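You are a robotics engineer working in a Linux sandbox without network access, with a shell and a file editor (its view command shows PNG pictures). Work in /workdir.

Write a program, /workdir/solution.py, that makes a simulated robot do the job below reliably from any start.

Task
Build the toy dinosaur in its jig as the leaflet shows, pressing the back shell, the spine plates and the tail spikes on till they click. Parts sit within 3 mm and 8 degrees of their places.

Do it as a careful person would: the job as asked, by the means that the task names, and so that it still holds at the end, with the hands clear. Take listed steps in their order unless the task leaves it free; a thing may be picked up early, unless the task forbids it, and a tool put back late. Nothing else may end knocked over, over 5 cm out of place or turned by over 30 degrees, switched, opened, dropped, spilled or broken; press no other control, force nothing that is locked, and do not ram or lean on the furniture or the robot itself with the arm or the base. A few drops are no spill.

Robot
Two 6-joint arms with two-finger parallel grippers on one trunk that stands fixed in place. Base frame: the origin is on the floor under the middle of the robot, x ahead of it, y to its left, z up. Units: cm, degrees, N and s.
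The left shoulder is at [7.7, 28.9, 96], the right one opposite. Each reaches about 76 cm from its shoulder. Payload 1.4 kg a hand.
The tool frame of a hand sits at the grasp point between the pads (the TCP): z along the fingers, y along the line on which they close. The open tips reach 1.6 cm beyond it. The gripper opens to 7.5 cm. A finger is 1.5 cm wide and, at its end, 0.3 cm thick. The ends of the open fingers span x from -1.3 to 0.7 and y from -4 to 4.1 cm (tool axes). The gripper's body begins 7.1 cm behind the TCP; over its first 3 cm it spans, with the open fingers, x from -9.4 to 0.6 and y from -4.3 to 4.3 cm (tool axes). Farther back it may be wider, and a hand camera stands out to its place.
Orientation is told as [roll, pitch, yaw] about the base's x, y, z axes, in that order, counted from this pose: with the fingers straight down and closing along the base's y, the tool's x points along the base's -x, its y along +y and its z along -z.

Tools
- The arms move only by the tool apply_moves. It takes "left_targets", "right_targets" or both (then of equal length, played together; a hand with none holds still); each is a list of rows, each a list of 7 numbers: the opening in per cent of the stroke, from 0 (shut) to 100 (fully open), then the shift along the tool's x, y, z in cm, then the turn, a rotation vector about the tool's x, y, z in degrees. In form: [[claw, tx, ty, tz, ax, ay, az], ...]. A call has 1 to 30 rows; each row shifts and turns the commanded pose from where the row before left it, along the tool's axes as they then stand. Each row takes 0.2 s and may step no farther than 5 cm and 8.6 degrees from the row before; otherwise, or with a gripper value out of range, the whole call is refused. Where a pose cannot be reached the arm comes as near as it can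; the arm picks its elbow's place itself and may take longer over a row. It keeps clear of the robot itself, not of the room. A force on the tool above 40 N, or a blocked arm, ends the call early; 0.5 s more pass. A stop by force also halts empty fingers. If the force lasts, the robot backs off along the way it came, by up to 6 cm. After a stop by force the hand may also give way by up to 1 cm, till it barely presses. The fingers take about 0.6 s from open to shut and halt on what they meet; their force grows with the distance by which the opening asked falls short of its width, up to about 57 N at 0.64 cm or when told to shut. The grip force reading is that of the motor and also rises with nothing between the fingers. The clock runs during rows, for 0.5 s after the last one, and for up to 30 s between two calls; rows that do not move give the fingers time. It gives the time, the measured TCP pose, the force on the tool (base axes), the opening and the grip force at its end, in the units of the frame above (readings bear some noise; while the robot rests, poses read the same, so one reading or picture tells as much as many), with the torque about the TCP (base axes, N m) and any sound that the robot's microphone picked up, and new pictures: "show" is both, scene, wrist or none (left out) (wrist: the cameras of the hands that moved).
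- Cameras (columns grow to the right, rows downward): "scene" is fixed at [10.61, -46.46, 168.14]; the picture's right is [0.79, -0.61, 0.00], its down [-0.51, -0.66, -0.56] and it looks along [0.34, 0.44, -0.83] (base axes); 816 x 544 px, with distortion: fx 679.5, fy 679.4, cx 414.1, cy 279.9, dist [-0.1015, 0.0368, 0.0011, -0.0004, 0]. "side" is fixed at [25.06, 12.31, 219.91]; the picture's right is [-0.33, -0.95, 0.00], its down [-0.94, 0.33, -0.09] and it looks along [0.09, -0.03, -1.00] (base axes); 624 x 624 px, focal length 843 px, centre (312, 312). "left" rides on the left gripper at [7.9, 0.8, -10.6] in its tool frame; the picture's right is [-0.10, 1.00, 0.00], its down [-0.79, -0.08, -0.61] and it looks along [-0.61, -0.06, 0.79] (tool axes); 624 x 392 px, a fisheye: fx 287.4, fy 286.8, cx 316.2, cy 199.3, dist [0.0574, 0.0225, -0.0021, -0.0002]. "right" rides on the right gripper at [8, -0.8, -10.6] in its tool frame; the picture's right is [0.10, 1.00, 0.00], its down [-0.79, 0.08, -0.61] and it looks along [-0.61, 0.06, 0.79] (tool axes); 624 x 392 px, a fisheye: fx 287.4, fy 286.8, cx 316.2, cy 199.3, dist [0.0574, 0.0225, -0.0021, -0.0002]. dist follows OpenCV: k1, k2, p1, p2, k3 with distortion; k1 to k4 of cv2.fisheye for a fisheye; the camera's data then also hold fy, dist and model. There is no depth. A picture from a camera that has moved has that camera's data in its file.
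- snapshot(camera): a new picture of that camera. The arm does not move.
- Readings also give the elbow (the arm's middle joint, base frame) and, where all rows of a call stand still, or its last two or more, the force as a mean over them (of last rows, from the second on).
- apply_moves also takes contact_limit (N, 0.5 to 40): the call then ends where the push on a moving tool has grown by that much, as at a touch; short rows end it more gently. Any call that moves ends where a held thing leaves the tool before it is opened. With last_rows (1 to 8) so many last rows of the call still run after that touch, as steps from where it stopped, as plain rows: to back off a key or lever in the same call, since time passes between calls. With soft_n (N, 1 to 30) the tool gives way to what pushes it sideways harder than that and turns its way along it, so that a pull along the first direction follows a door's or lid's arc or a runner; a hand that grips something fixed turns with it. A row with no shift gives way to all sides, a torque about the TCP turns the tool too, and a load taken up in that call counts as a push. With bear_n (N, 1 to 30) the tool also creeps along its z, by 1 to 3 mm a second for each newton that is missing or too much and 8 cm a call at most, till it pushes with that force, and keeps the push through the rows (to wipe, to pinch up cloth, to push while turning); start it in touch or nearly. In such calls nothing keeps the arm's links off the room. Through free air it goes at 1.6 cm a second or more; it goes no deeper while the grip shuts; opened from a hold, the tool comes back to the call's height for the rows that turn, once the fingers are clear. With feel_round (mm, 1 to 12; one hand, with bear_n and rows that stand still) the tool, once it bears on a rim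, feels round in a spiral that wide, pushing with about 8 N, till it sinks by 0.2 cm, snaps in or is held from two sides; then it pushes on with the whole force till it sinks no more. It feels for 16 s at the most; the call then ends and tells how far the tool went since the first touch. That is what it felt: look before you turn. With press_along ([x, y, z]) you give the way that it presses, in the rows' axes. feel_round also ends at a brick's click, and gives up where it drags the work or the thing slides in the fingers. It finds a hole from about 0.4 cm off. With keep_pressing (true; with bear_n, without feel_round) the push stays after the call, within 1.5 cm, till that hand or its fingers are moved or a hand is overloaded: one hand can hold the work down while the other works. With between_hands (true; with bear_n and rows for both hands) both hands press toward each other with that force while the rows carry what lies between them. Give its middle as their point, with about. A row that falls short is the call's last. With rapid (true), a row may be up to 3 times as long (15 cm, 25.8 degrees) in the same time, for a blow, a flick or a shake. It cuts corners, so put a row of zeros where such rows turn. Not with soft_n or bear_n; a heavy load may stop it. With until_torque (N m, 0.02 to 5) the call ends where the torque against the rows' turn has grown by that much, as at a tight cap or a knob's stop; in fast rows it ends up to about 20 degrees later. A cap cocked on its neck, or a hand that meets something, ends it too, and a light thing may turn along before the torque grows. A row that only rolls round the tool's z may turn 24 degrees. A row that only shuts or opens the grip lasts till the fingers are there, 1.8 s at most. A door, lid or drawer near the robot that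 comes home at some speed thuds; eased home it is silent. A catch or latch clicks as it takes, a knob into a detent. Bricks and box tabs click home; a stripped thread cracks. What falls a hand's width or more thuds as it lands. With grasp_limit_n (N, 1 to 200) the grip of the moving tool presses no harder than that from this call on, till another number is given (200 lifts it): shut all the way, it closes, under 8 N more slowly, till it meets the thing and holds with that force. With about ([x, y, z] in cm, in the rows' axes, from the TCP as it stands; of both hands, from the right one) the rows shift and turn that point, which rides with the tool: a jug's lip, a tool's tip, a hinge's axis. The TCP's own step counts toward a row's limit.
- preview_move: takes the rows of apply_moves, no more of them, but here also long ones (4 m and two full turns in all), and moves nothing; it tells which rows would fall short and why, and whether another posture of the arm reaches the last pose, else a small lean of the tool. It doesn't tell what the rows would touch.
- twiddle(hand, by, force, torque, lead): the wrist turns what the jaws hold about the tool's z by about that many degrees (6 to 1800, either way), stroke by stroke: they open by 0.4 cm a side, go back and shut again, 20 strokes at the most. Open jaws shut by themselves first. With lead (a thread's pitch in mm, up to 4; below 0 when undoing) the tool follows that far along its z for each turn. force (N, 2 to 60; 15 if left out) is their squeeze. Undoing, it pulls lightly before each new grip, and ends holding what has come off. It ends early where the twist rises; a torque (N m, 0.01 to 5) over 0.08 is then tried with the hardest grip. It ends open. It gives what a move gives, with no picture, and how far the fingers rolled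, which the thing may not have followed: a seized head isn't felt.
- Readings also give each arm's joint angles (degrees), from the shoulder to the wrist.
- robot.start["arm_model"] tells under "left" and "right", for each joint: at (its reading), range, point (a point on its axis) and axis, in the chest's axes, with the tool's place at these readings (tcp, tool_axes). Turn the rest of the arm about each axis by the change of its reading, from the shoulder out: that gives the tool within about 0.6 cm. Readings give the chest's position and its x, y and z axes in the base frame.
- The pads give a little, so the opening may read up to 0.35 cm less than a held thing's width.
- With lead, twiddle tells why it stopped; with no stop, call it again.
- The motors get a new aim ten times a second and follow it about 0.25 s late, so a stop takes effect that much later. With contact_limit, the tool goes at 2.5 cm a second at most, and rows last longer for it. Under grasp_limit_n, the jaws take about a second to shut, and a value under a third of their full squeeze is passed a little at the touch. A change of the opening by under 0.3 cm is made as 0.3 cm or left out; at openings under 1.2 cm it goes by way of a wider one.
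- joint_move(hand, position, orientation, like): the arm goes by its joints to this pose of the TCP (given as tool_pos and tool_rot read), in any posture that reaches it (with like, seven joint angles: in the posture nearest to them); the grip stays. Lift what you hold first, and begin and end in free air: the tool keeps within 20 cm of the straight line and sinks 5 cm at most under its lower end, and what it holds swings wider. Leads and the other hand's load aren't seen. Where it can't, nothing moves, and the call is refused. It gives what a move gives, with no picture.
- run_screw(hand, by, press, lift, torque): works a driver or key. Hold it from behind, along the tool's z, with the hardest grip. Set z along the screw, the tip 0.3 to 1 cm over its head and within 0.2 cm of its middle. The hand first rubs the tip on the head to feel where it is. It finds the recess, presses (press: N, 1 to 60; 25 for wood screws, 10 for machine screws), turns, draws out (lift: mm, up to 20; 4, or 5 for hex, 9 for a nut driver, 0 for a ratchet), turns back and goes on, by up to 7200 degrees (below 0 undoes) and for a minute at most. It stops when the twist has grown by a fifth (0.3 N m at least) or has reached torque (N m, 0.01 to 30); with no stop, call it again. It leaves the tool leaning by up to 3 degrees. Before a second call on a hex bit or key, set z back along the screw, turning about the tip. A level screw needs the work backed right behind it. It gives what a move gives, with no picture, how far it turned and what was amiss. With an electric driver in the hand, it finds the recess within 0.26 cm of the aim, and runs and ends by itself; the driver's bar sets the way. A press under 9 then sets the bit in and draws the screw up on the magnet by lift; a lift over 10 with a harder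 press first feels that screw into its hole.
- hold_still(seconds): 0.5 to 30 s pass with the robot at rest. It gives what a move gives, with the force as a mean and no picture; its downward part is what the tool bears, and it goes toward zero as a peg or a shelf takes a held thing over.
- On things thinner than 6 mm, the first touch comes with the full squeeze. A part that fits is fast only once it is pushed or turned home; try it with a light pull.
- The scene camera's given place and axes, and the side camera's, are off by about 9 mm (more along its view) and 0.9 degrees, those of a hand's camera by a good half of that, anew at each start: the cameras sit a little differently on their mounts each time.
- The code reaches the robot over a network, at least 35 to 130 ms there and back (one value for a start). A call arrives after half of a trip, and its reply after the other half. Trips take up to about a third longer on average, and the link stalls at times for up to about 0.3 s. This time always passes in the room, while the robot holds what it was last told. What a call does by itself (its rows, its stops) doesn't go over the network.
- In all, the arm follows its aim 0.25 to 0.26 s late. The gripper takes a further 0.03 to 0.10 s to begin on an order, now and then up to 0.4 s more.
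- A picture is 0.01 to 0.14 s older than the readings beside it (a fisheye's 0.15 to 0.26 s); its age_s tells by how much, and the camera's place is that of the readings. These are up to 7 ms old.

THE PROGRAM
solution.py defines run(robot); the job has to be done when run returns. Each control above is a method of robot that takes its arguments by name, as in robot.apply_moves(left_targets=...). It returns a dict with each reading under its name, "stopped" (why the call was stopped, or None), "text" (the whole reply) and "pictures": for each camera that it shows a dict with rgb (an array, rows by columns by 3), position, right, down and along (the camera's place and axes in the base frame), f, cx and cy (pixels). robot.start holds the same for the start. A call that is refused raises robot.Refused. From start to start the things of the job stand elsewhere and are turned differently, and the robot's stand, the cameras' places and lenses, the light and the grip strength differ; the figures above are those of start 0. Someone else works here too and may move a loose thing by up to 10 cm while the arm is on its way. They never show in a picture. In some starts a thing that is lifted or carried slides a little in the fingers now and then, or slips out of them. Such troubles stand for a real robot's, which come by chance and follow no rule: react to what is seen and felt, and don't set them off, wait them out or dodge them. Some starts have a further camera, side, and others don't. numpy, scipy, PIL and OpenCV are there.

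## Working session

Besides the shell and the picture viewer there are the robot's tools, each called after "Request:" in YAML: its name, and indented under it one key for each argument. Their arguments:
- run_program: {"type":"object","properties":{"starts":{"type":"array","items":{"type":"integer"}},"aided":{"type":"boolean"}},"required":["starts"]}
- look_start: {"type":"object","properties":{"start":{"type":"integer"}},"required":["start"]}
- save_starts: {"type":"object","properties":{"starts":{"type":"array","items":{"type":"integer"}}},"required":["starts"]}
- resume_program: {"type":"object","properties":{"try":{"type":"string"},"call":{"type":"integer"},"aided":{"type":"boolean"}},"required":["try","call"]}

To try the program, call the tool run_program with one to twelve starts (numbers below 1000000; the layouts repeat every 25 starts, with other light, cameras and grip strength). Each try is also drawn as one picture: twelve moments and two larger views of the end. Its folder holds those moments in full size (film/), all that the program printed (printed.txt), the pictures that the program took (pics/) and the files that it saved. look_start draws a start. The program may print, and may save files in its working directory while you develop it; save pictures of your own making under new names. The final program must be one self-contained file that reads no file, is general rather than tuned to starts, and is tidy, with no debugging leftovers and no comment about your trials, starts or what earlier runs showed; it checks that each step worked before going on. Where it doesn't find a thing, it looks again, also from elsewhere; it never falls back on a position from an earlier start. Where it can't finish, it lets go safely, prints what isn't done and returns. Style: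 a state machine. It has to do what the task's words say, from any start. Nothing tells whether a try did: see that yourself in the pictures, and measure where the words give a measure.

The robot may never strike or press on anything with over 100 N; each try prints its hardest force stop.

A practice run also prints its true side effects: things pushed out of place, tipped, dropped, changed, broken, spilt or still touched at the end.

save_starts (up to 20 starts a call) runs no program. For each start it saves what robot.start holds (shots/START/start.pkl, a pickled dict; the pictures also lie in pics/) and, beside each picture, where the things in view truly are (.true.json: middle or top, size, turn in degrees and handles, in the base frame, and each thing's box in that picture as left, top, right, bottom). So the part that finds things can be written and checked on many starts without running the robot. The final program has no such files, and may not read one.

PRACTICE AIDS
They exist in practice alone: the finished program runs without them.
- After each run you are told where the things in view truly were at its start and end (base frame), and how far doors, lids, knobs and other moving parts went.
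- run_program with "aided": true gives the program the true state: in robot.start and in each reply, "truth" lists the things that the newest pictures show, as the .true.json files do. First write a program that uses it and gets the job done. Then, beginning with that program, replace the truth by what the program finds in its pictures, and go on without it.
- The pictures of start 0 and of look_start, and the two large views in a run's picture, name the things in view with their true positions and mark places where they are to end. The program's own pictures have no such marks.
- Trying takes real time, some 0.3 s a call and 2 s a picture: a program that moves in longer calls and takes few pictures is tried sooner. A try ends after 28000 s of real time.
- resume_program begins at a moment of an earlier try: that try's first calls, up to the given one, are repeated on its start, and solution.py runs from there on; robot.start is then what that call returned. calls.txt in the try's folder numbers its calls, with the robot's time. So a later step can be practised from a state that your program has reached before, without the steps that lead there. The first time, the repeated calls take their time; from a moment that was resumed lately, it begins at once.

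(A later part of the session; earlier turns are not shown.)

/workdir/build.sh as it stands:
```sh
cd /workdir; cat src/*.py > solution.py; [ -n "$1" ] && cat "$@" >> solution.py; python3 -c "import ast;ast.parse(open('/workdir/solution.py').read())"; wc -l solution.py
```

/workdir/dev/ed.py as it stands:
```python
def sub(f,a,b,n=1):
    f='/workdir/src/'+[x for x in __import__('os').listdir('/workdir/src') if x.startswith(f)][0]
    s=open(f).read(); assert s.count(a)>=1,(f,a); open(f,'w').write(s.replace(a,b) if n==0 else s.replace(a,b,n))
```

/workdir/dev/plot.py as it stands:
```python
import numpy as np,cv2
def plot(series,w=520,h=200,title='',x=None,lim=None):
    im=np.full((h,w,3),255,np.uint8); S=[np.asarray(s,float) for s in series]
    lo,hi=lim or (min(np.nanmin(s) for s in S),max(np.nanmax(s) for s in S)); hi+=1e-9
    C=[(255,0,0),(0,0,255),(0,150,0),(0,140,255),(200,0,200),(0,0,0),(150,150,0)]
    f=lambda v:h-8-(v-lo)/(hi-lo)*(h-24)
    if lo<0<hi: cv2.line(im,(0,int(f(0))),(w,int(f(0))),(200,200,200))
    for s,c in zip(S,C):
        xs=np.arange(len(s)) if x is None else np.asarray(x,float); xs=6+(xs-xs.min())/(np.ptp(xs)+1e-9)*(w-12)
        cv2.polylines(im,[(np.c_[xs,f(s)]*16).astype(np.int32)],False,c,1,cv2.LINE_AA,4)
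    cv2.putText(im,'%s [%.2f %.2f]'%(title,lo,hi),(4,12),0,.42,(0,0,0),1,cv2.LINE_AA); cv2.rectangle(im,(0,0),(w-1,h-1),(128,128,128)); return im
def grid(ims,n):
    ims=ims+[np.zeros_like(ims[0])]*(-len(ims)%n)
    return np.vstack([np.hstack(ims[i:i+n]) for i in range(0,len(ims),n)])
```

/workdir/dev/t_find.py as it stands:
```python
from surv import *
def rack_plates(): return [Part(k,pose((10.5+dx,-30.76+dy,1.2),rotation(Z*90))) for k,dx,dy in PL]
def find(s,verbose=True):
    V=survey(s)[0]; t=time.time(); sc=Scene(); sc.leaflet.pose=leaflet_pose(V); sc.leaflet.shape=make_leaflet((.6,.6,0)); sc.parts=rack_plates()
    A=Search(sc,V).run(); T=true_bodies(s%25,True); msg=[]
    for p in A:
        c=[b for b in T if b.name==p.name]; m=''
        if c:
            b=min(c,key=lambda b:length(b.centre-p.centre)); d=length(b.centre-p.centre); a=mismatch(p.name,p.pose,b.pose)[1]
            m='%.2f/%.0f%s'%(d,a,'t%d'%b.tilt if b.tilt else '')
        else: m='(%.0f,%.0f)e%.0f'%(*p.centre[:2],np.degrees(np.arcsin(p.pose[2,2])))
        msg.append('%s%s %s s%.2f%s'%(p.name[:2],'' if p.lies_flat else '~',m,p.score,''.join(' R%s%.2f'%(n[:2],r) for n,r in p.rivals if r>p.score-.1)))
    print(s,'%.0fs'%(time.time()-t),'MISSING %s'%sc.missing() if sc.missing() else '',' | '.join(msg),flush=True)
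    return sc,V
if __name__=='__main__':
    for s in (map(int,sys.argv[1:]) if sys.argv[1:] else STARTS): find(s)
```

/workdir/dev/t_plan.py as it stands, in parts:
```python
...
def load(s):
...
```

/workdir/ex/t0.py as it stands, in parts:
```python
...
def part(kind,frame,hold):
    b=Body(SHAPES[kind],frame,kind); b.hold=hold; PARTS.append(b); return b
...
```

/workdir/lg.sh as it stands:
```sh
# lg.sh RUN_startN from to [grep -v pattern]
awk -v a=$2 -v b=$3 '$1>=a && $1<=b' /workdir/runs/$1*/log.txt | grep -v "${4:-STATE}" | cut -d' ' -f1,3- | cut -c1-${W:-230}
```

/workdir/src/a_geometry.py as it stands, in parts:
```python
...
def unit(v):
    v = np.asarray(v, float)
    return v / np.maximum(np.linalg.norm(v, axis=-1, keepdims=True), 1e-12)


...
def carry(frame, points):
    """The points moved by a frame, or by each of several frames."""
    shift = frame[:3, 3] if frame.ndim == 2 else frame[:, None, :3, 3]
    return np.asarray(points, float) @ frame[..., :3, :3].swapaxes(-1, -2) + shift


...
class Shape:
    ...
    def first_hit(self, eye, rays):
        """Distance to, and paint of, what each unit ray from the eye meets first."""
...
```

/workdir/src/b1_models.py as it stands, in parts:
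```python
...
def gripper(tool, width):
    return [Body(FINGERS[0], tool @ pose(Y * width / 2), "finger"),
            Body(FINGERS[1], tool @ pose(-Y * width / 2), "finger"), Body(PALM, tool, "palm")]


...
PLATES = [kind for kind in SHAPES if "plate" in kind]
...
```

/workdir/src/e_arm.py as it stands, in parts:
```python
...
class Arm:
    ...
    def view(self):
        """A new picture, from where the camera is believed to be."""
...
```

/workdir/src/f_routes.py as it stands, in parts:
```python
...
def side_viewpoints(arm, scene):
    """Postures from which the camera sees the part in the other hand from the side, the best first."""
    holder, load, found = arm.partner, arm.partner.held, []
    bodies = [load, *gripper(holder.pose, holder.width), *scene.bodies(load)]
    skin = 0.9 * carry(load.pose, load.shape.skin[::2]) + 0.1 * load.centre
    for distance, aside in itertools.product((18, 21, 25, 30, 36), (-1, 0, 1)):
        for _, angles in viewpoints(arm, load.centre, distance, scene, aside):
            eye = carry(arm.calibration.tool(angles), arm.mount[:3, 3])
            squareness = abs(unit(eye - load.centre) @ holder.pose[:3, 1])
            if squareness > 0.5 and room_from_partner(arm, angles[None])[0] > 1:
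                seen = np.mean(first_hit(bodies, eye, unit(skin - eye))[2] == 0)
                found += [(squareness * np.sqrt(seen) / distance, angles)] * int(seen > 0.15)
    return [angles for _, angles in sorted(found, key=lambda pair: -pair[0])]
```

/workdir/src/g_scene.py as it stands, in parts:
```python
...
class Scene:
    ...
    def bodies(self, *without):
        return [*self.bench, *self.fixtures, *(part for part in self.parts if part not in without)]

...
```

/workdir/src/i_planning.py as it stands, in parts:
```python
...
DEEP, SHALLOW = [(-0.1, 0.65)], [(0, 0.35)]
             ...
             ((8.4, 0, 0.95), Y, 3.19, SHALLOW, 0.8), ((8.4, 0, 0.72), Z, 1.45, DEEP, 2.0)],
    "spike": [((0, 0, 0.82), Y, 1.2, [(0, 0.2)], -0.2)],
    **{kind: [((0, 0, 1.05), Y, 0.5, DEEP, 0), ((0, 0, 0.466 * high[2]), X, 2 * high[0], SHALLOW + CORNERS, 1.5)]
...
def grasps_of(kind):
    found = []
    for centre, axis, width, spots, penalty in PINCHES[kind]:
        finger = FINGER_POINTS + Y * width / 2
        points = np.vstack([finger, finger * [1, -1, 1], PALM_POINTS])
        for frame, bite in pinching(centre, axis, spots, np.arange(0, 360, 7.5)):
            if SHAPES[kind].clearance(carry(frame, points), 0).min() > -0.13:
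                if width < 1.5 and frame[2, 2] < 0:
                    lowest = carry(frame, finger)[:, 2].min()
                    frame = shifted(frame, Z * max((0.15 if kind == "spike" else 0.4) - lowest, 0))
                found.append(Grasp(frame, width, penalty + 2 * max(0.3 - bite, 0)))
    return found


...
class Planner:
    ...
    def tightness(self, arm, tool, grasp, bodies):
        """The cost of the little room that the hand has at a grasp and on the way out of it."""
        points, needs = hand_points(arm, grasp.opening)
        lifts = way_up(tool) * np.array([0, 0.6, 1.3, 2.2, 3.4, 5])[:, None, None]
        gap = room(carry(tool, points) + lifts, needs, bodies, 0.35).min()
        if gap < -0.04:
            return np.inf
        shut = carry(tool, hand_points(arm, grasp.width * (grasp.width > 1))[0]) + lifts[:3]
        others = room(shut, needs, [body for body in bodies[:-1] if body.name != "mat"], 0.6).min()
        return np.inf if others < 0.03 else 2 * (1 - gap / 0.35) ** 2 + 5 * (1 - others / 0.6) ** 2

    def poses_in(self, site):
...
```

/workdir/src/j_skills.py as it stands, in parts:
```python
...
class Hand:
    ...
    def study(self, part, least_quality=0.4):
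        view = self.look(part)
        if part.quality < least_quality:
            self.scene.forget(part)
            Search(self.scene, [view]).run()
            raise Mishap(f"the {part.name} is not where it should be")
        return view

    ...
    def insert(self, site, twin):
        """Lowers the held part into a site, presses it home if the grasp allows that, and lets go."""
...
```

```bash
cd /workdir && cat src/b1_models.py | sed -n 1,229p | grep -v '^$' | cut -c1-170 | sed -n 1,200p
```

```text
# ---------------------------------------------------------------- shapes
def box(x0, x1, y0, y1, z0, z1):
    return np.array(list(itertools.product((x0, x1), (y0, y1), (z0, z1))), float)
def loft(rings, paint):
    return [(np.vstack(pair), paint) for pair in zip(rings, rings[1:])]
def circle(centre, radius, corners=12):
    """A level circle that runs clockwise, as the rim of a hole does."""
    angle = -np.linspace(0, 2 * np.pi, corners + 1)
    return np.asarray(centre, float) + radius * np.c_[np.cos(angle), np.sin(angle), 0 * angle]
def rectangle(x0, x1, y0, y1, z):
    return np.array([(x0, y0, z), (x1, y0, z), (x1, y1, z), (x0, y1, z), (x0, y0, z)], float)
# Per level z of a finger: its back edge (x) and its inner and outer face (y).
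FINGER_LEVELS = [(1.63, -0.42, 0, 0.36), (0.9, -1.05, 0, 0.47), (0.2, -1.62, 0, 0.58), (-0.52, -2.1, 0, 0.69),
                 (-2.33, -3.87, 0.14, 1.43), (-3.25, -4.7, 0.22, 1.8), (-4.15, -5.95, 0.3, 2.17),
                 (-5.9, -9.4, 0.45, 2.7)]
FINGERTIP, PAD_EDGE = FINGER_LEVELS[0][0], 0.75
FINGERS = [Shape(loft([box(back, 0.42, side * inner, side * outer, z, z)[::2]
                       for z, back, inner, outer in FINGER_LEVELS], DARK)) for side in (1, -1)]
PALM = Shape([(box(-9.4, 0.6, -4.4, 4.4, -11, -6.9), DARK), (box(-9, 0.8, -6.4, 6.4, -7, -5.6), DARK)])
def gripper(tool, width):
    return [Body(FINGERS[0], tool @ pose(Y * width / 2), "finger"),
            Body(FINGERS[1], tool @ pose(-Y * width / 2), "finger"), Body(PALM, tool, "palm")]
def oval(a, b, power=2.0, corners=16):
    """A superellipse with these half axes, as rows of two coordinates."""
    angle = np.linspace(0, 2 * np.pi, corners, endpoint=False)
    ring = np.c_[np.cos(angle), np.sin(angle)].round(9)
    return np.sign(ring) * np.abs(ring) ** (2 / power) * [a, b]
def section(x, half_width, bottom, top, power=2.0, corners=16):
    ring = oval(half_width, (top - bottom) / 2, power, corners) + [0, (top + bottom) / 2]
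    return np.insert(ring, 0, x, axis=1)
def level(z, half_depth, half_width, power=2.0, corners=16, x=0.0, y=0.0):
    return np.insert(oval(half_depth, half_width, power, corners) + [x, y], 2, z, axis=1)
def stud(height, neck, reach, flange, thickness):
    """A flanged stud that stands out along -x."""
    return [(np.vstack([section(x, radius, height - radius, height + radius) for x in ends]), GREEN)
            for radius, ends in ((neck, (0.05, -reach)), (flange, (-reach, -reach - thickness)))]
def boss(x, z, paint):
    return np.vstack([level(h, 0.93, 0.48, 2.9, 12, x) for h in (z, z - 1.2)]), paint
def slot(x, z):
    return rectangle(x - 0.43, x + 0.43, -0.18, 0.18, z)[::-1], Z
def mirrored(points):
    return [np.asarray(points, float) * [x, y, 1] for x in (1, -1) for y in (1, -1)]
def flat(points, z=0.0):
    return np.insert(np.asarray(points, float), 2, z, axis=1)
def make_bench():
    """Jig, mat and racks. The origin lies on the mat under the cradle; the head end is +y."""
    jig = [(box(-2.6, 2.6, -6.87, 6.87, 1, 3.8), WHITE), (box(-5.44, 5.44, -19.46, 15.96, 0, 1), BLUE),
           (box(-4.71, -3.3, 10.22, 14.23, 1, 1.01), WHITE), (box(-4.71, -3.3, -18.02, -14.01, 1, 1.01), WHITE)]
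    jig_rims = [(rectangle(-2.6, 2.6, -6.87, 6.87, 3.8), Z)]
    for half, y0, y1 in ((1.65, 11.04, 13.51), (2.19, -17.99, -14.33)):
        jig.append((box(-half, half, y0, y1, 1, 4.2), WHITE))
        jig += [(box(side * half, side * (half - 0.35), y0, y1, 4.2, 4.69), WHITE) for side in (1, -1)]
        top = rectangle(0.35 - half, half - 0.35, y0, y1, 4.2)
        jig_rims += [(top[:2], Z), (top[2:4], Z)]
    racks = [(3.5, 11.98, -42.75, -23.77), (-3, 0, -40.75, -24.76)]
    rack_rims = [(rectangle(*rack, 1.2), Z) for rack in racks]
    rack_rims += [(circle((-1.5, -38.76 + 4 * k, 1.2), 0.26), Z) for k in range(4)]
    mat = [(box(*MAT_EDGES, TABLE_Z, 0), MAT), (box(-17.04, -15.61, -45.78, -36.77, 0, 0.01), WHITE)]
    return [Body(Shape(jig, jig_rims), np.eye(4), "jig"), Body(Shape(mat), np.eye(4), "mat"),
            Body(Shape([(box(*rack, 0, 1.2), WHITE) for rack in racks], rack_rims), np.eye(4), "racks")]
def make_leaflet(leeway=(0, 0, 0)):
    """The leaflet on its stand, swollen by a leeway. The origin is the middle of its lower edge."""
    corners = np.vstack([box(0, 20, -21, 21, 0, 0.5), box(15, 15.5, -21, 21, 26.5, 26.5)])
    return Shape([(np.vstack([corners + shift for shift in mirrored(leeway)]), WHITE)])
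def make_belly():
    """The origin is the middle of the top face; x runs along the shell."""
    stations = [(4.37, 2.71, 2.6), (5.22, 2.6, 2.42), (5.98, 2.25, 2.24), (6.54, 1.79, 1.87), (6.8, 1.24, 1.38)]
    notch = 0.88
    def wall(x, width, depth, z):
        return x, width * (1 - (z / depth) ** 3.8) ** (1 / 3.8), -z
    keel = [wall(*s, notch + (s[2] - notch) * share) for s in stations for share in (0, 0.3, 0.6, 0.85, 0.97)]
    edge = [(3.61, 2.71, 2.6)] + stations
    corner = [wall(*s, z) for s in edge for z in (0, notch)] + [*box(3.61, 6.8, 0.51, 0.51, -notch, 0)[::1]]
    pieces = [np.vstack(mirrored(keel)), box(-2.79, 2.79, -2.7, 2.7, -notch, 0), *mirrored(corner)]
    middle = [(2.11, 0), (2.11, 2.34), (2.79, 2.34), (2.79, 2.7), (0, 2.7)]
    end = [(3.61, 2.34), (4.39, 2.34), (4.39, 1.09), (6.44, 1.09), (6.44, 0.51), (6.8, 0.51),
           *[s[:2] for s in edge[::-1]], (3.61, 2.34)]
    rims = [(line[::way], Z) for face in (middle, end) for line, way in zip(mirrored(flat(face)), (1, -1, -1, 1))]
    rims += [(circle(centre, 0.23), Z) for centre in mirrored((*PEG, 0))]
    return Shape([(piece, CREAM) for piece in pieces], rims)
def make_back():
    """The origin is the middle of the face that meets the belly."""
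    plan = np.vstack(mirrored(flat([(0.675, 1), (0.778, 0.957), (0.937, 0.718), (0.985, 0.533), (1, 0.4)])))
    rings = [plan * [a, b, 0] + Z * z for z, a, b in ((0, 6.79, 2.68), (0.78, 6.8, 2.66), (1.56, 6.53, 2.52),
                                                      (2.27, 5.93, 2.0), (3.05, 4.12, 1.3), (3.5, 2.13, 0.43))]
    pegs = [(np.vstack([level(z, 0.2, 0.2, 2, 8, x, y) for z in (0.1, -0.6)]), TEAL)
            for x, y, _ in mirrored((*PEG, 0))]
    return Shape(loft(rings[:4], TEAL) + [(np.vstack(rings[3:]), TEAL)] + pegs
                 + [boss(*s, TEAL) for s in BACK_SLOTS], [slot(*s) for s in BACK_SLOTS])
def make_leg():
    """The origin lies under the flat inner face; x points to the toes."""
    rings = [level(z, a, b, 2.6, 20, a) for z, a, b in (
        (0, 0.96, 1.14), (0.1, 0.98, 1.18), (1.39, 0.77, 0.89), (2.33, 0.8, 0.97), (3.56, 0.885, 1.29),
        (4.67, 0.885, 1.29), (5.35, 0.705, 0.98), (5.7, 0.39, 0.4))]
    return Shape([(np.vstack(rings[a:b]), GREEN) for a, b in ((0, 3), (2, 4), (3, 6), (5, 8))]
                 + stud(4.35, 0.35, 0.54, 0.62, 0.21))
def make_head():
    """The origin lies under the face that carries the stud; x points to the snout."""
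    rings = [section(*s, 2.83, 20) for s in (
        (0, 1.19, 0, 2.58), (2.08, 1.0, 0.32, 2.42), (3.63, 0.865, 0.38, 2.12), (4.89, 1.07, 0, 2.24),
        (6.41, 0.915, 0.05, 1.75), (7.48, 0.63, 0.15, 1.27), (7.81, 0.24, 0.44, 0.97))]
    return Shape([(np.vstack(rings[a:b]), GREEN) for a, b in ((0, 2), (1, 3), (2, 4), (3, 5), (4, 7))]
                 + stud(1.05, 0.45, 0.52, 0.775, 0.2) + [boss(*NECK_SLOT, GREEN)], [slot(*NECK_SLOT)])
def make_tail():
    """The origin lies under the face that carries the stud; x points to the club."""
    rings = [section(*s, 20) for s in (
        (0, 1.185, 0, 2.59, 2.85), (3.23, 1.005, 0.03, 2.14, 2.85), (6.21, 0.825, 0.04, 1.57, 2.85),
        (7.27, 1.595, 0, 1.45, 4.8), (11.22, 1.595, 0, 1.47, 4.8), (12.07, 0.7, 0.37, 1.13, 4.8),
        (12.19, 0.25, 0.51, 0.93, 4.8))]
    return Shape([(np.vstack(rings[a:b]), GREEN) for a, b in ((0, 3), (2, 4), (3, 7))]
                 + stud(1.05, 0.45, 0.52, 0.775, 0.2) + [boss(*s, GREEN) for s in TAIL_SLOTS],
                 [slot(*s) for s in TAIL_SLOTS] + [(circle(hole, 0.225), Z) for hole in CLUB_HOLES])
def make_plate(half_width, height, paint):
    """The origin is the middle of the shoulder over the tab; x runs along the plate."""
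    edge = [(0.7, 0.15, 0), (half_width, 0.15, 0.466 * height), (0.16, 0.15, height)]
    face = [(0.64, 0.25, 0.06), (half_width - 0.08, 0.25, 0.466 * height), (0.11, 0.25, height - 0.08)]
    return Shape([(np.vstack(mirrored(edge + face)), paint), (box(-0.4, 0.4, -0.15, 0.15, -0.7, 0.1), paint)])
def make_spike():
    """The origin is the middle of the shoulder over the pin."""
    body = np.vstack([level(z, r, r) for z, r in ((0, 0.6), (0.9, 0.6), (2.58, 0.15))])
    return Shape([(body, CREAM), (np.vstack([level(z, 0.2, 0.2, 2, 8) for z in (0.1, -0.63)]), CREAM)])
TABLE_Z = -0.8
MAT_EDGES = (-17.46, 15.42, -47.21, 38.73)
TABLE_EDGES = (-21, 45, -66, 54)
WALL = Body(Shape([(box(-70, 70, -80, -66, -5, 80), WHITE)]), np.eye(4), "wall")
TRAY = Body(Shape([(box(5.5, 50, 46.5, 110, 30, 48), DARK)]), np.eye(4), "tray")
PEG = (1.3, 1.6)
BACK_SLOTS = [(4.8, 3.12), (2.4, 3.52), (0, 3.62), (-2.4, 3.52), (-4.8, 3.12)]
NECK_SLOT = (1.71, 2.68)
TAIL_SLOTS = [(1.61, 2.6), (4.3, 2.14)]
CLUB_HOLES = [(x, y, 1.41) for y in (0.9, -0.9) for x in (8.11, 10.51)]
SHAPES = {"belly": make_belly(), "back": make_back(), "leg": make_leg(), "head": make_head(),
          "tail": make_tail(), "spike": make_spike(), "small plate": make_plate(0.94, 1.89, YELLOW),
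          "medium plate": make_plate(1.05, 2.45, ORANGE), "large plate": make_plate(1.1, 2.96, RED)}
COUNTS = {"belly": 1, "back": 1, "leg": 4, "head": 1, "tail": 1, "spike": 4,
          "small plate": 4, "medium plate": 3, "large plate": 1}
PLATES = [kind for kind in SHAPES if "plate" in kind]
# The directions, in a part's own axes, that can point down while it lies loose.
RESTS = {"belly": [-Z, Z], "back": [-Z, (0, 0.74, 0.67), (0, -0.74, 0.67)],
         "leg": [-Z, (1, 0, 0.04), (-0.45, 0.89, -0.03), (-0.45, -0.89, -0.03), (0, 1, -0.03), (0, -1, -0.03),
                 (-0.98, 0, -0.2)],
         "head": [-Z, (0.03, 1, 0), (0.03, -1, 0), (0.19, 0, 0.98)],
         "tail": [-Z, (-0.05, 1, 0), (-0.05, -1, 0), (0.13, 0, 0.99)],
         "spike": [X, (0.966, 0, 0.258)], **{kind: [Y] for kind in PLATES}}
def twins(kind):
    """The turns of a part about its own z that leave it looking the same."""
    return [turned(Z * angle) for angle in ((0,) if kind in ("leg", "head", "tail") else (0, 180))]
def mismatch(kind, frame, other):
    """By how many cm and degrees two poses of a part differ."""
    turn = min(length(twist_between(frame @ twin, other)[3:]) for twin in twins(kind))
    return (length(twist_between(frame, other, SHAPES[kind].centre)[:3]),
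            angle_between(frame[:3, 2], other[:3, 2]) if kind == "spike" else turn)
class Part(Body):
    """A piece of the toy. It lies loose, is held, or sits in a site."""
    def __init__(self, kind, frame):
        super().__init__(SHAPES[kind], frame, kind)
        self.paint = self.shape.paints[0]
        self.site = None
        self.lies_flat = False
        self.quality = 0.0
    @property
    def fixed(self):
        return self.site is not None and self.site.done
    def move_to(self, frame, site=None):
        if self.site is not None:
            self.site.part, self.site.done = None, False
        self.pose, self.site, self.lies_flat = frame, site, False
        if site is not None:
            site.part = self
```

```bash
cd /workdir && cat dev/zoom.py | head -30; bash lg.sh 030_start26 655 692 | cut -c1-220; cat src/c_fitting.py | grep -v '^$' | sed -n 1,110p | cut -c1-160
```

```text
# zoom.py RUN offset x,y,z half n1 n2 ... : crops round a world point
from rep import *
from plot import grid
run,off=sys.argv[1],int(sys.argv[2]); P=np.array(list(map(float,sys.argv[3].split(',')))); half=float(sys.argv[4]); st,out=replies(run); ims=[]
for n in sys.argv[5:]:
    b=state(run,int(n)+3); arm,v=view_at(b,out,int(n)-off); c=v.project(P); h=half/length(P-v.eye)*290; s=180/h
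    im=picture(out,int(n)-off)['rgb'][:,:,::-1]; im=(255*(im/255)**.75).astype(np.uint8)
    im=cv2.warpAffine(im,np.c_[np.eye(2)*s,180-c*s],(360,360),flags=cv2.INTER_CUBIC)
    d=unit(P-v.eye); cv2.putText(im,'%s el%.0f az%.0f d%.0f'%(n,-np.degrees(np.arcsin(d[2])),heading(d),length(P-v.eye)),(4,16),0,.55,(0,0,255),2); ims.append(im)
cv2.imwrite('/workdir/v/a.png',grid(ims,4))
657  look#657 0.74 [0.2 0.8 -0.2|0.1 -0.1 0.1]
657 found [('spike', array([ 11.9, -14.1,   0.6]), np.float64(0.72))] missing []
657 PLAN tail spike right cost 4.5 from [ 11.9 -14.1   0.6] to tail spike [0. 0. 0.]  [[0.0, -1.0, 0.0], [0.79, 0.0, -0.61], [-1.13, 0.0, 3.07]]
660  look#660 0.71 [0.7 -0.3 1.3|0.2 -0.0 -0.1] | spike 0.60 [0.5 -0.5 0.0|0.0 -0.0 -1.5]
668  look#668 0.65 [-0.1 -0.1 -0.1|-0.0 0.1 0.0] | spike 0.00 [0.0 0.0 0.0|0.0 0.0 0.0]
668 MISHAP the spike is not where it should be
677  look#677 0.79 [-0.6 0.0 -0.7|-0.1 0.1 0.0]
677 found [] missing ['spike']
680  look#680 0.83 [0.1 1.0 0.2|0.1 -0.2 -0.0]
680 found [('spike', array([ 11.9, -14.1,   0.6]), np.float64(0.78))] missing []
680 PLAN tail spike right cost 4.6 from [ 11.9 -14.1   0.6] to tail spike [0. 0. 0.]  [[0.0, -1.0, 0.0], [0.87, 0.0, -0.5], [-1.24, 0.0, 4.15]]
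683  look#683 0.65 [0.3 0.5 1.3|0.1 -0.1 -0.0] | spike 0.70 [-0.0 -0.0 -0.1|-0.0 -0.1 -0.4]
689  look#689 0.44 [0.0 0.0 0.0|0.0 0.0 0.0] | spike 0.00 [0.0 0.0 0.0|0.0 0.0 0.0]
689 MISHAP the spike is not where it should be
# ---------------------------------------------------------------- pictures and fitting
LENS_CIRCLE = 345
EDGE_SWELL = 0.3
MODEL_ERROR = 0.02
class View:
    """One picture of a hand camera, with the camera's pose in the world."""
    def __init__(self, picture, frame, balance=(0.0, 0.0)):
        rgb = picture["rgb"].astype(np.float32)
        balanced = (rgb + 10) * np.exp(-np.insert(balance, 1, 0.0)).astype(np.float32) - 10
        self.image = balanced + np.maximum(rgb - balanced, 0) * np.clip((rgb - 225) / 30, 0, 1)
        self.focal = np.array([picture["f"], picture.get("fy", picture["f"])])
        self.middle = np.array([picture["cx"], picture["cy"]])
        self.bend = np.r_[picture["dist"][3::-1], 1.0]
        self.size = np.array(self.image.shape[1::-1])
        self.pose = frame
        self.pivot = np.array([0.0, 0.0, 13.0])
        self.prior = None
        self.riders = []
    @property
    def eye(self):
        return self.pose[:3, 3]
    @property
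    def blockers(self):
        """The bodies that ride with the camera, placed in the world."""
        return [Body(rider.shape, self.pose @ rider.pose) for rider in self.riders]
    def project(self, points):
        local = (points - self.eye) @ self.pose[:3, :3]
        across = np.maximum(np.hypot(local[..., 0], local[..., 1]), 1e-9)
        angle = np.minimum(np.arctan2(across, local[..., 2]), 1.5)
        scale = angle * np.polyval(self.bend, angle ** 2) / across
        return local[..., :2] * scale[..., None] * self.focal + self.middle
    def rays(self, pixels):
        flat = (np.asarray(pixels, float) - self.middle) / self.focal
        radius = np.maximum(np.linalg.norm(flat, axis=-1, keepdims=True), 1e-9)
        angle = radius
        for _ in range(8):
            angle = radius / np.polyval(self.bend, angle ** 2)
        return np.concatenate([flat / radius * np.sin(angle), np.cos(angle)], -1) @ self.pose[:3, :3].T
    def on_level(self, pixels, height):
        rays = self.rays(pixels)
        return self.eye + rays * ((height - self.eye[2]) / np.minimum(rays[..., 2:], -1e-3))
    def contains(self, pixels, margin=4):
        inside = ((pixels > margin) & (pixels < self.size - 1 - margin)).all(-1)
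        return inside & (np.linalg.norm(pixels - self.size / 2, axis=-1) < LENS_CIRCLE - margin)
    def faces(self, body, within=55):
        return length(body.centre - self.eye) < within and self.contains(self.project(body.centre), -15)
    def sample(self, pixels):
        pixels = pixels.astype(np.float32)
        return cv2.remap(self.image, pixels[..., 0], pixels[..., 1], cv2.INTER_LINEAR,
                         borderMode=cv2.BORDER_REPLICATE)
    def covered_by(self, bodies):
        """The pixels that the bodies' silhouettes cover."""
        canvas = np.zeros(self.image.shape[:2], np.uint8)
        for body in bodies:
            fill_silhouette(canvas, body.shape, self.project(carry(body.pose, body.shape.corners)))
        return canvas
    def open_pixels(self):
        """The pixels that neither the hand nor the lens's rim hides."""
        pixels = np.mgrid[:self.size[0], :self.size[1]].T
        return self.contains(pixels, 1) & (cv2.dilate(self.covered_by(self.blockers), np.ones((7, 7))) == 0)
    def paints(self):
        """The likeliest paint of each pixel, or -1."""
        smooth = cv2.GaussianBlur(self.image, (0, 0), 0.6)
        cells = chroma_cells(chroma(smooth))
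        return np.where(glare(smooth) > 0.5, GLARE, LIKELIEST_PAINT[cells[..., 0], cells[..., 1]])
def fill_silhouette(canvas, shape, pixels):
    for piece in np.split((np.clip(pixels, -3000, 3000) * 8).astype(np.int32), shape.breaks):
        cv2.fillConvexPoly(canvas, cv2.convexHull(piece), 1, shift=3)
    return canvas
def first_hit(bodies, eye, rays):
    """Distance, paint and index of the body that each ray meets first."""
    depth, paint, which = np.full(len(rays), np.inf), np.full(len(rays), -1), np.full(len(rays), -1)
    for index, body in enumerate(bodies):
        to_centre = body.centre - eye
        ahead, spare = rays @ to_centre, to_centre @ to_centre - body.shape.radius ** 2
        near = np.nonzero((spare < 0) | (ahead > 0) & (ahead ** 2 > spare))[0]
        if len(near):
            met, colour = body.shape.first_hit(carry(inverse(body.pose), eye), rays[near] @ body.pose[:3, :3])
            first = met < depth[near]
            near = near[first]
            depth[near], paint[near], which[near] = met[first], colour[first], index
    return depth, paint, which
class Outline:
    """The points of a body's contour that a view should show, and the edges found near them."""
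    def __init__(self, view, body, scene, most=400):
        self.view, self.body, shape = view, body, body.shape
        eye = carry(inverse(body.pose), view.eye)
        start, end = shape.vertices[shape.edges[:, 0]], shape.vertices[shape.edges[:, 1]]
        facing = ((eye - start)[:, None] * shape.sides).sum(2) > 0
        edge = np.nonzero(np.where(shape.is_rim, facing[:, 0], facing[:, 0] != facing[:, 1]))[0]
        start, end = start[edge], end[edge]
        spans = np.cumsum(np.linalg.norm(unit(start - eye) - unit(end - eye), axis=1)) * view.focal[0]
        self.spacing = max(1.5, spans[-1] / (3 * most))
        marks = np.arange(self.spacing / 2, spans[-1], self.spacing)
        slot = np.searchsorted(spans, marks)
        share = 1 - (spans[slot] - marks) / np.diff(spans, prepend=0)[slot]
        edge, along = edge[slot], (end - start)[slot]
        points = start[slot] + along * share[:, None]
        rim = shape.is_rim[edge]
        outward = unit(np.cross(along, points - eye))
        hint = np.where(rim[:, None], shape.sides[edge, 1], shape.sides[edge].sum(1))
        outward *= np.sign((outward * hint).sum(1))[:, None]
        outward = outward @ body.pose[:3, :3].T
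        world = carry(body.pose, points)
        keep = np.nonzero(view.contains(view.project(world)))[0]
        keep = keep[self._visible(world[keep], outward[keep], rim[keep], shape.edge_paints[edge[keep]], scene)]
        if len(keep) > most:
            self.spacing *= len(keep) / most
```

```bash
cd /workdir/dev && python3 zoom.py 030_start26 564 11.9,-14.1,0.6 3 660 668 683 689; cat rep.py | head -40
```

```text
from lib import *
def replies(run):
    f=open(glob.glob(f'/workdir/runs/{run}/replies.pkl')[0],'rb'); st=pickle.load(f); out=[]
    while True:
        try: out.append(pickle.load(f))
        except EOFError: return st,out
def picture(out,n):
    p=dict(list(out[n-1][2]['pictures'].values())[0]); p['rgb']=cv2.imdecode(p['rgb'],1); return p
def joint_history(run,side):
    st,out=replies(run); ch=Chain(st,side); cmd=None; H=[]
    for i,(name,kw,r) in enumerate(out):
        if isinstance(r,str): continue
        q=ch.solve(read_pose(r,side),np.array(r[side+'_joint angles'])[MOTORS])[0]
        if name=='joint_move' and kw['hand']==side:
            ro,pi,ya=kw['orientation']; cmd=pose(kw['position'],rotation(Z*ya)@rotation(Y*pi)@rotation(X*ro))@DOWN; n=1
        elif side+'_targets' in kw and cmd is not None:
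            n=0
            for row in kw[side+'_targets']: cmd=cmd@pose(row[1:4],rotation(row[4:])); n+=any(abs(v)>0 for v in row[1:])
        else: continue
        H.append((i+1,n,ch.solve(cmd,q)[0],q,r))
    return ch,H
import io
def state(run,n):
    class L(pickle.Unpickler):
        def persistent_load(s,p): return None if p[0]=='robot' else globals()[p[1]] if p[0]=='class' else SHAPES[p[1]] if p[0]=='shape' else p[1]
    f=open(f'/workdir/runs/{run}/states.pkl','rb'); best=None
    while True:
        try: s=pickle.load(f)
        except EOFError: break
        if s[0]<=n: best=s
    return L(io.BytesIO(best[3])).load()
def view_at(b,out,n):
    r=out[n-1][2]; side=list(r['pictures'])[0]; arm=[a for a in b.arms if a.side==side][0]; arm.read(r)
    v=View(picture(out,n),arm.pose@arm.mount,arm.balance); v.pivot=inverse(arm.mount)[:3,3]; v.riders=gripper(inverse(arm.mount),arm.width); v.prior=(v.pose,np.linalg.inv(arm.calibration.doubt()))
    return arm,v
if __name__=='__main__':
    from plot import grid
    st,out=replies(sys.argv[1]); ims=[picture(out,int(n))['rgb'][:,:,::-1] for n in sys.argv[2:]]
    cv2.imwrite('/workdir/v/a.png',grid(ims,min(len(ims),2 if len(ims)<5 else 3)))
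```

View /workdir/v/a.png

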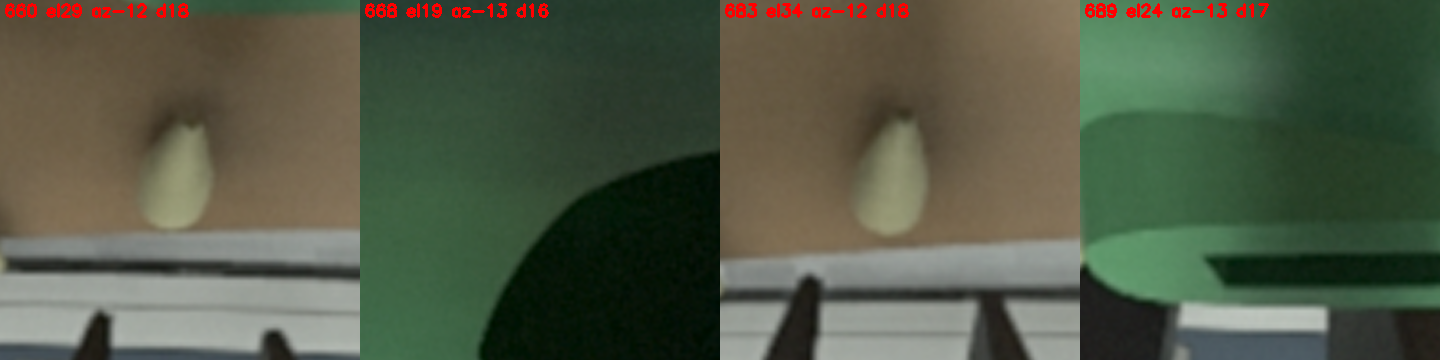

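```bash
cd /workdir && cat dev/ed.py && cat > /tmp/e1.py <<'E'
import sys; sys.path.insert(0,'/workdir/dev')
from ed import sub
sub('i','"spike": [((0, 0, 0.82), Y, 1.2, [(0, 0.2)], -0.2)],','"spike": [((0, 0, 0.82), Y, 1.2, SHALLOW, 0)],')
sub('i','(0.15 if kind == "spike" else 0.4)','(0.1 if kind == "spike" else 0.4)')
sub('i','''        if gap < -0.04:
            return np.inf
''','''        if gap < (-0.1 if self.part.name == "spike" else -0.04):
            return np.inf
''')
sub('i','''        return np.inf if others < 0.03 else 2 * (1 - gap / 0.35) ** 2 + 5 * (1 - others / 0.6) ** 2
''','''        blind = share_in_sight(bodies[-1], carry(tool, arm.mount[:3, 3]), bodies[:-1]) < 0.2
        return np.inf if others < 0.03 else 2 * (1 - gap / 0.35) ** 2 + 5 * (1 - others / 0.6) ** 2 + 3 * blind
''')
sub('c','''class Outline:''','''def share_in_sight(body, eye, others):
    """How much of a body the others leave to be seen from a point."""
    skin = body.shape.skin[::len(body.shape.skin) // 30 + 1]
    rays = unit(0.9 * carry(body.pose, skin) + 0.1 * body.centre - eye)
    return np.mean(first_hit([body, *others], eye, rays)[2] == 0)


class Outline:''')
sub('f','''    bodies = [load, *gripper(holder.pose, holder.width), *scene.bodies(load)]
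    skin = 0.9 * carry(load.pose, load.shape.skin[::2]) + 0.1 * load.centre
''','''    bodies = gripper(holder.pose, holder.width) + scene.bodies(load)
''')
sub('f','''seen = np.mean(first_hit(bodies, eye, unit(skin - eye))[2] == 0)''','''seen = share_in_sight(load, eye, bodies)''')
sub('j','''        if part.quality < least_quality:
''','''        if part.quality < least_quality and share_in_sight(part, view.eye, self.scene.bodies(part) + view.blockers) > 0.2:
''')
E
python3 /tmp/e1.py && cat > ex/exp9.py <<'E'
LIMIT = 1000
def hack(b, n):
    for s in b.scene.sites:
        if s.kind in PLATES: s.done = False
E
bash build.sh ex/zlog.py ex/exp9.py; cat dev/t_plan.py; cat dev/t_grasp.py
```

```text
def sub(f,a,b,n=1):
    f='/workdir/src/'+[x for x in __import__('os').listdir('/workdir/src') if x.startswith(f)][0]
    s=open(f).read(); assert s.count(a)>=1,(f,a); open(f,'w').write(s.replace(a,b) if n==0 else s.replace(a,b,n))
2497 solution.py
from t_find import *
def load(s):
    lp,parts=pickle.load(open(f'scene{s}.pkl','rb')); sc=Scene(); sc.leaflet.pose=lp; sc.leaflet.shape=make_leaflet((.6,.6,0))
    sc.parts=rack_plates()
    for p in sc.parts:
        site=min((x for x in sc.sites if x.name=='rack'),key=lambda x:length(x.pose[:3,3]-p.pose[:3,3])); p.site=site; site.part=p
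    sc.parts+=[Part(k,f) for k,f in parts]
    for p in sc.parts:
        if p.name=='spike':
            z=p.pose[:3,2]; x=unit(-Z+z[2]*z); p.pose=pose(p.pose[:3,3],np.c_[x,np.cross(z,x),z])
    arms=fake_arms(s)[0]; arms[0].partner,arms[1].partner=arms[1],arms[0]
    for a in arms: a.calibration.angles=parking(a,sc); a.calibration.flaws[1]*=0
    return sc,arms
def sim(s,only=None):
    sc,arms=load(s); out=[]; T=time.process_time(); moves=0
    for step in sc.steps:
        for site in step:
            t=time.process_time(); msg=site.kind[:2]+':'; SITE=site; last=None
            for hop in range(5):
                loose=[p for p in sc.parts if p.name==site.kind and not p.fixed]
                if not loose: msg+='NONE'; break
                if only and site.kind not in only: loose[0].move_to(site.pose,site); site.done=True; msg=''; break
                w=next_move(sc,arms,loose,site)
                if not np.isfinite(w.cost): p=w.part; msg+='FAIL%s'%(p.centre.round()[:2]); p.move_to(site.pose,site); site.done=True; break
                msg+='%s%s%.0f'%('~' if w.grasp.rough else '',w.arm.side[0],w.cost); moves+=1; p=last=w.part
                p.move_to(w.pose if w.site is None else w.site.pose@w.pose,w.site)
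                if w.site is None: p.pose=sc.resting(p)[0]
                if w.site is site: site.done=True; break
                msg+='>'
            if not site.done: msg+=site.name+str(site.local[:3,3])
            if len(msg)>5 or msg[-1:]>'3': out.append(msg+('[%.0fs]'%(time.process_time()-t) if time.process_time()-t>8 else ''))
    print(s,'moves',moves,'%.0fs'%(time.process_time()-T),' '.join(out),flush=True)
if __name__=='__main__':
    for s in (map(int,sys.argv[1:]) if sys.argv[1:] else STARTS): sim(s)
from t_plan import *
# per site: chosen plan details
def sim2(s):
    sc,arms=load(s); out=[]; T=time.process_time()
    for step in sc.steps:
        for site in step:
            msg=site.kind[:2]+':'
            for hop in range(5):
                loose=[p for p in sc.parts if p.name==site.kind and not p.fixed]
                if not loose: msg+='NONE'; break
                if len(sys.argv)>2 and site.kind[:2] not in sys.argv[2]: loose[0].move_to(site.pose,site); site.done=True; msg=''; break
                w=next_move(sc,arms,loose,site)
                if not np.isfinite(w.cost): p=w.part; msg+='FAIL%s'%(p.centre.round()[:2]); p.move_to(site.pose,site); site.done=True; break
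                p=w.part; frame=w.pose if w.site is None else w.site.pose@w.pose; tool=frame@w.grasp.frame
                gap=room(carry(tool,hand_points(w.arm,w.grasp.width*(w.grasp.width>1))[0])[None],hand_points(w.arm,0)[1],[b for b in sc.bodies(p) if b.name!='mat' and (w.site is None or w.site.host is None or b is not w.site.host.part)],.9)[0]
                msg+='%s%s%s%.0f/%.0f°/%.0f'%('~' if w.grasp.rough else '','E'*int(p.name in PLATES and w.grasp.width>1),w.arm.side[0],w.cost,np.degrees(np.arccos(-tool[2,2]-1e-9)),gap*10)
                p.move_to(frame,w.site)
                if w.site is None: p.pose=sc.resting(p)[0]
                if w.site is site: site.done=True; break
                msg+='>'
            if msg: out.append(msg)
    print(s,'%.0fs'%(time.process_time()-T),' '.join(out),flush=True)
for s in map(int,sys.argv[1].split(',')): sim2(s)
```

```bash
cd /workdir/dev && (timeout 570 python3 t_plan.py 25 26 27 28 29 30 31 32 > /tmp/p1.txt 2>&1 &  timeout 570 python3 t_plan.py 33 34 37 38 45 46 47 > /tmp/p2.txt 2>&1; wait); cat /tmp/p1.txt /tmp/p2.txt
```

```text
25 moves 32 393s le:l5 le:l51>l51>l51>l51>l51>leg[ 3.2  -2.75 -4.87][189s] le:l5 le:l53>r52>r52>r52>r52>leg[-3.2  -2.75 -4.87][149s] he:l4 me:r4 sm:r4 sm:r6 sp:r6 sp:r11>r6 sp:~r27>r11>r6[15s] sp:~r18>r6[16s]
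26 moves 29 66s le:l5 le:l9>l5 le:l9>l5 le:l10>l5 ba:l7>l2[12s] sm:r4 sm:r8>l3 sp:r13>l6 sp:r12>l6 sp:r16>l9[15s] sp:r16>l6
33 moves 38 458s le:l9>l5 le:l51>l51>l51>l51>l51>leg[ 3.2  -2.75 -4.87][190s] le:l5 le:l51>l51>l51>l51>l51>leg[-3.2  -2.75 -4.87][187s] ba:~l26>l2[34s] sm:r8>l1 me:r8>l2 la:r10>l2 me:r8>l2 sm:r13>l1 me:r7 sm:r11>r2 sp:r5 sp:r10 sp:r13>r6 sp:~l22>r6[12s]
34 moves 27 70s le:r5 le:l5 le:l5 le:l9>l5 ta:~r11>r1[15s] ba:l8>l2 sp:r12>l7 sp:r11>l7 sp:r12>l6 sp:~l17>l6[11s]
```

Request:
resume_program:
  try: "022_start26"
  call: 564
  aided: true

```text
start 26: the program ran to its end; ended at 1041 s after 437 calls; force stops 0; side effects: none; picture: runs/031_start26/film.png
truly, at the start (base frame, cm): belly shell middle [32.0, 42.9, 74.1], turned 83.0 degrees; dinosaur leg middle [25.4, 45.1, 75.6], turned -37.0 degrees; dinosaur leg middle [40.0, 49.5, 74.8], turned -57.0 degrees; dinosaur leg middle [28.0, 22.4, 75.6], turned 172.0 degrees; dinosaur leg middle [54.6, 19.5, 75.6], turned -122.0 degrees; dinosaur head middle [28.9, -22.4, 74.1], turned -100.0 degrees; dinosaur tail middle [24.0, 0.7, 74.1], turned -80.0 degrees; back shell middle [59.6, 40.3, 74.2], turned 48.0 degrees; small spine plate middle [46.0, -21.0, 74.6], turned -90.0 degrees; medium spine plate middle [46.0, -31.0, 74.9], turned -90.0 degrees; large spine plate middle [51.5, -21.0, 75.2], turned -90.0 degrees; medium spine plate middle [46.0, -16.0, 74.9], turned -90.0 degrees; small spine plate middle [51.5, -16.0, 74.6], turned -90.0 degrees; medium spine plate middle [51.5, -26.0, 74.9], turned -90.0 degrees; small spine plate middle [46.0, -26.0, 74.6], turned -90.0 degrees; small spine plate middle [51.5, -31.0, 74.6], turned -90.0 degrees
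truly, at the end (base frame, cm): belly shell middle [41.1, 9.7, 77.3], turned -90.0 degrees; dinosaur leg middle [44.4, 13.0, 76.7], turned -90.0 degrees; dinosaur leg middle [44.3, 6.6, 76.7], turned -89.0 degrees; dinosaur leg middle [37.8, 13.0, 76.7], turned 89.0 degrees; dinosaur leg middle [37.8, 6.6, 76.7], turned 90.0 degrees; dinosaur head middle [41.0, 20.1, 78.4], turned -88.0 degrees; dinosaur tail middle [41.0, -2.9, 78.3], turned -90.0 degrees; back shell middle [41.1, 9.7, 80.2], turned -90.0 degrees; small spine plate middle [41.1, 4.9, 82.5], turned 89.0 degrees; medium spine plate middle [41.1, 12.1, 83.2], turned 90.0 degrees; large spine plate middle [41.1, 9.7, 83.5], turned -91.0 degrees; medium spine plate middle [41.1, 7.3, 83.2], turned -89.0 degrees; small spine plate middle [41.0, 18.2, 80.3], turned -87.0 degrees; medium spine plate middle [51.5, -26.0, 74.9], turned -90.0 degrees; small spine plate middle [41.1, 14.5, 82.5], turned 90.0 degrees; small spine plate middle [51.5, -31.0, 74.6], turned -90.0 degrees
ne 2434, in call
    if self.n > globals().get('LIMIT', 4500): raise RuntimeError('call limit')
                                              ^^^^^^^^^^^^^^^^^^^^^^^^^^^^^^^^
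RuntimeError: call limit

calls 1001 pics 52 sim 1041 cpu 17 wall 895
```

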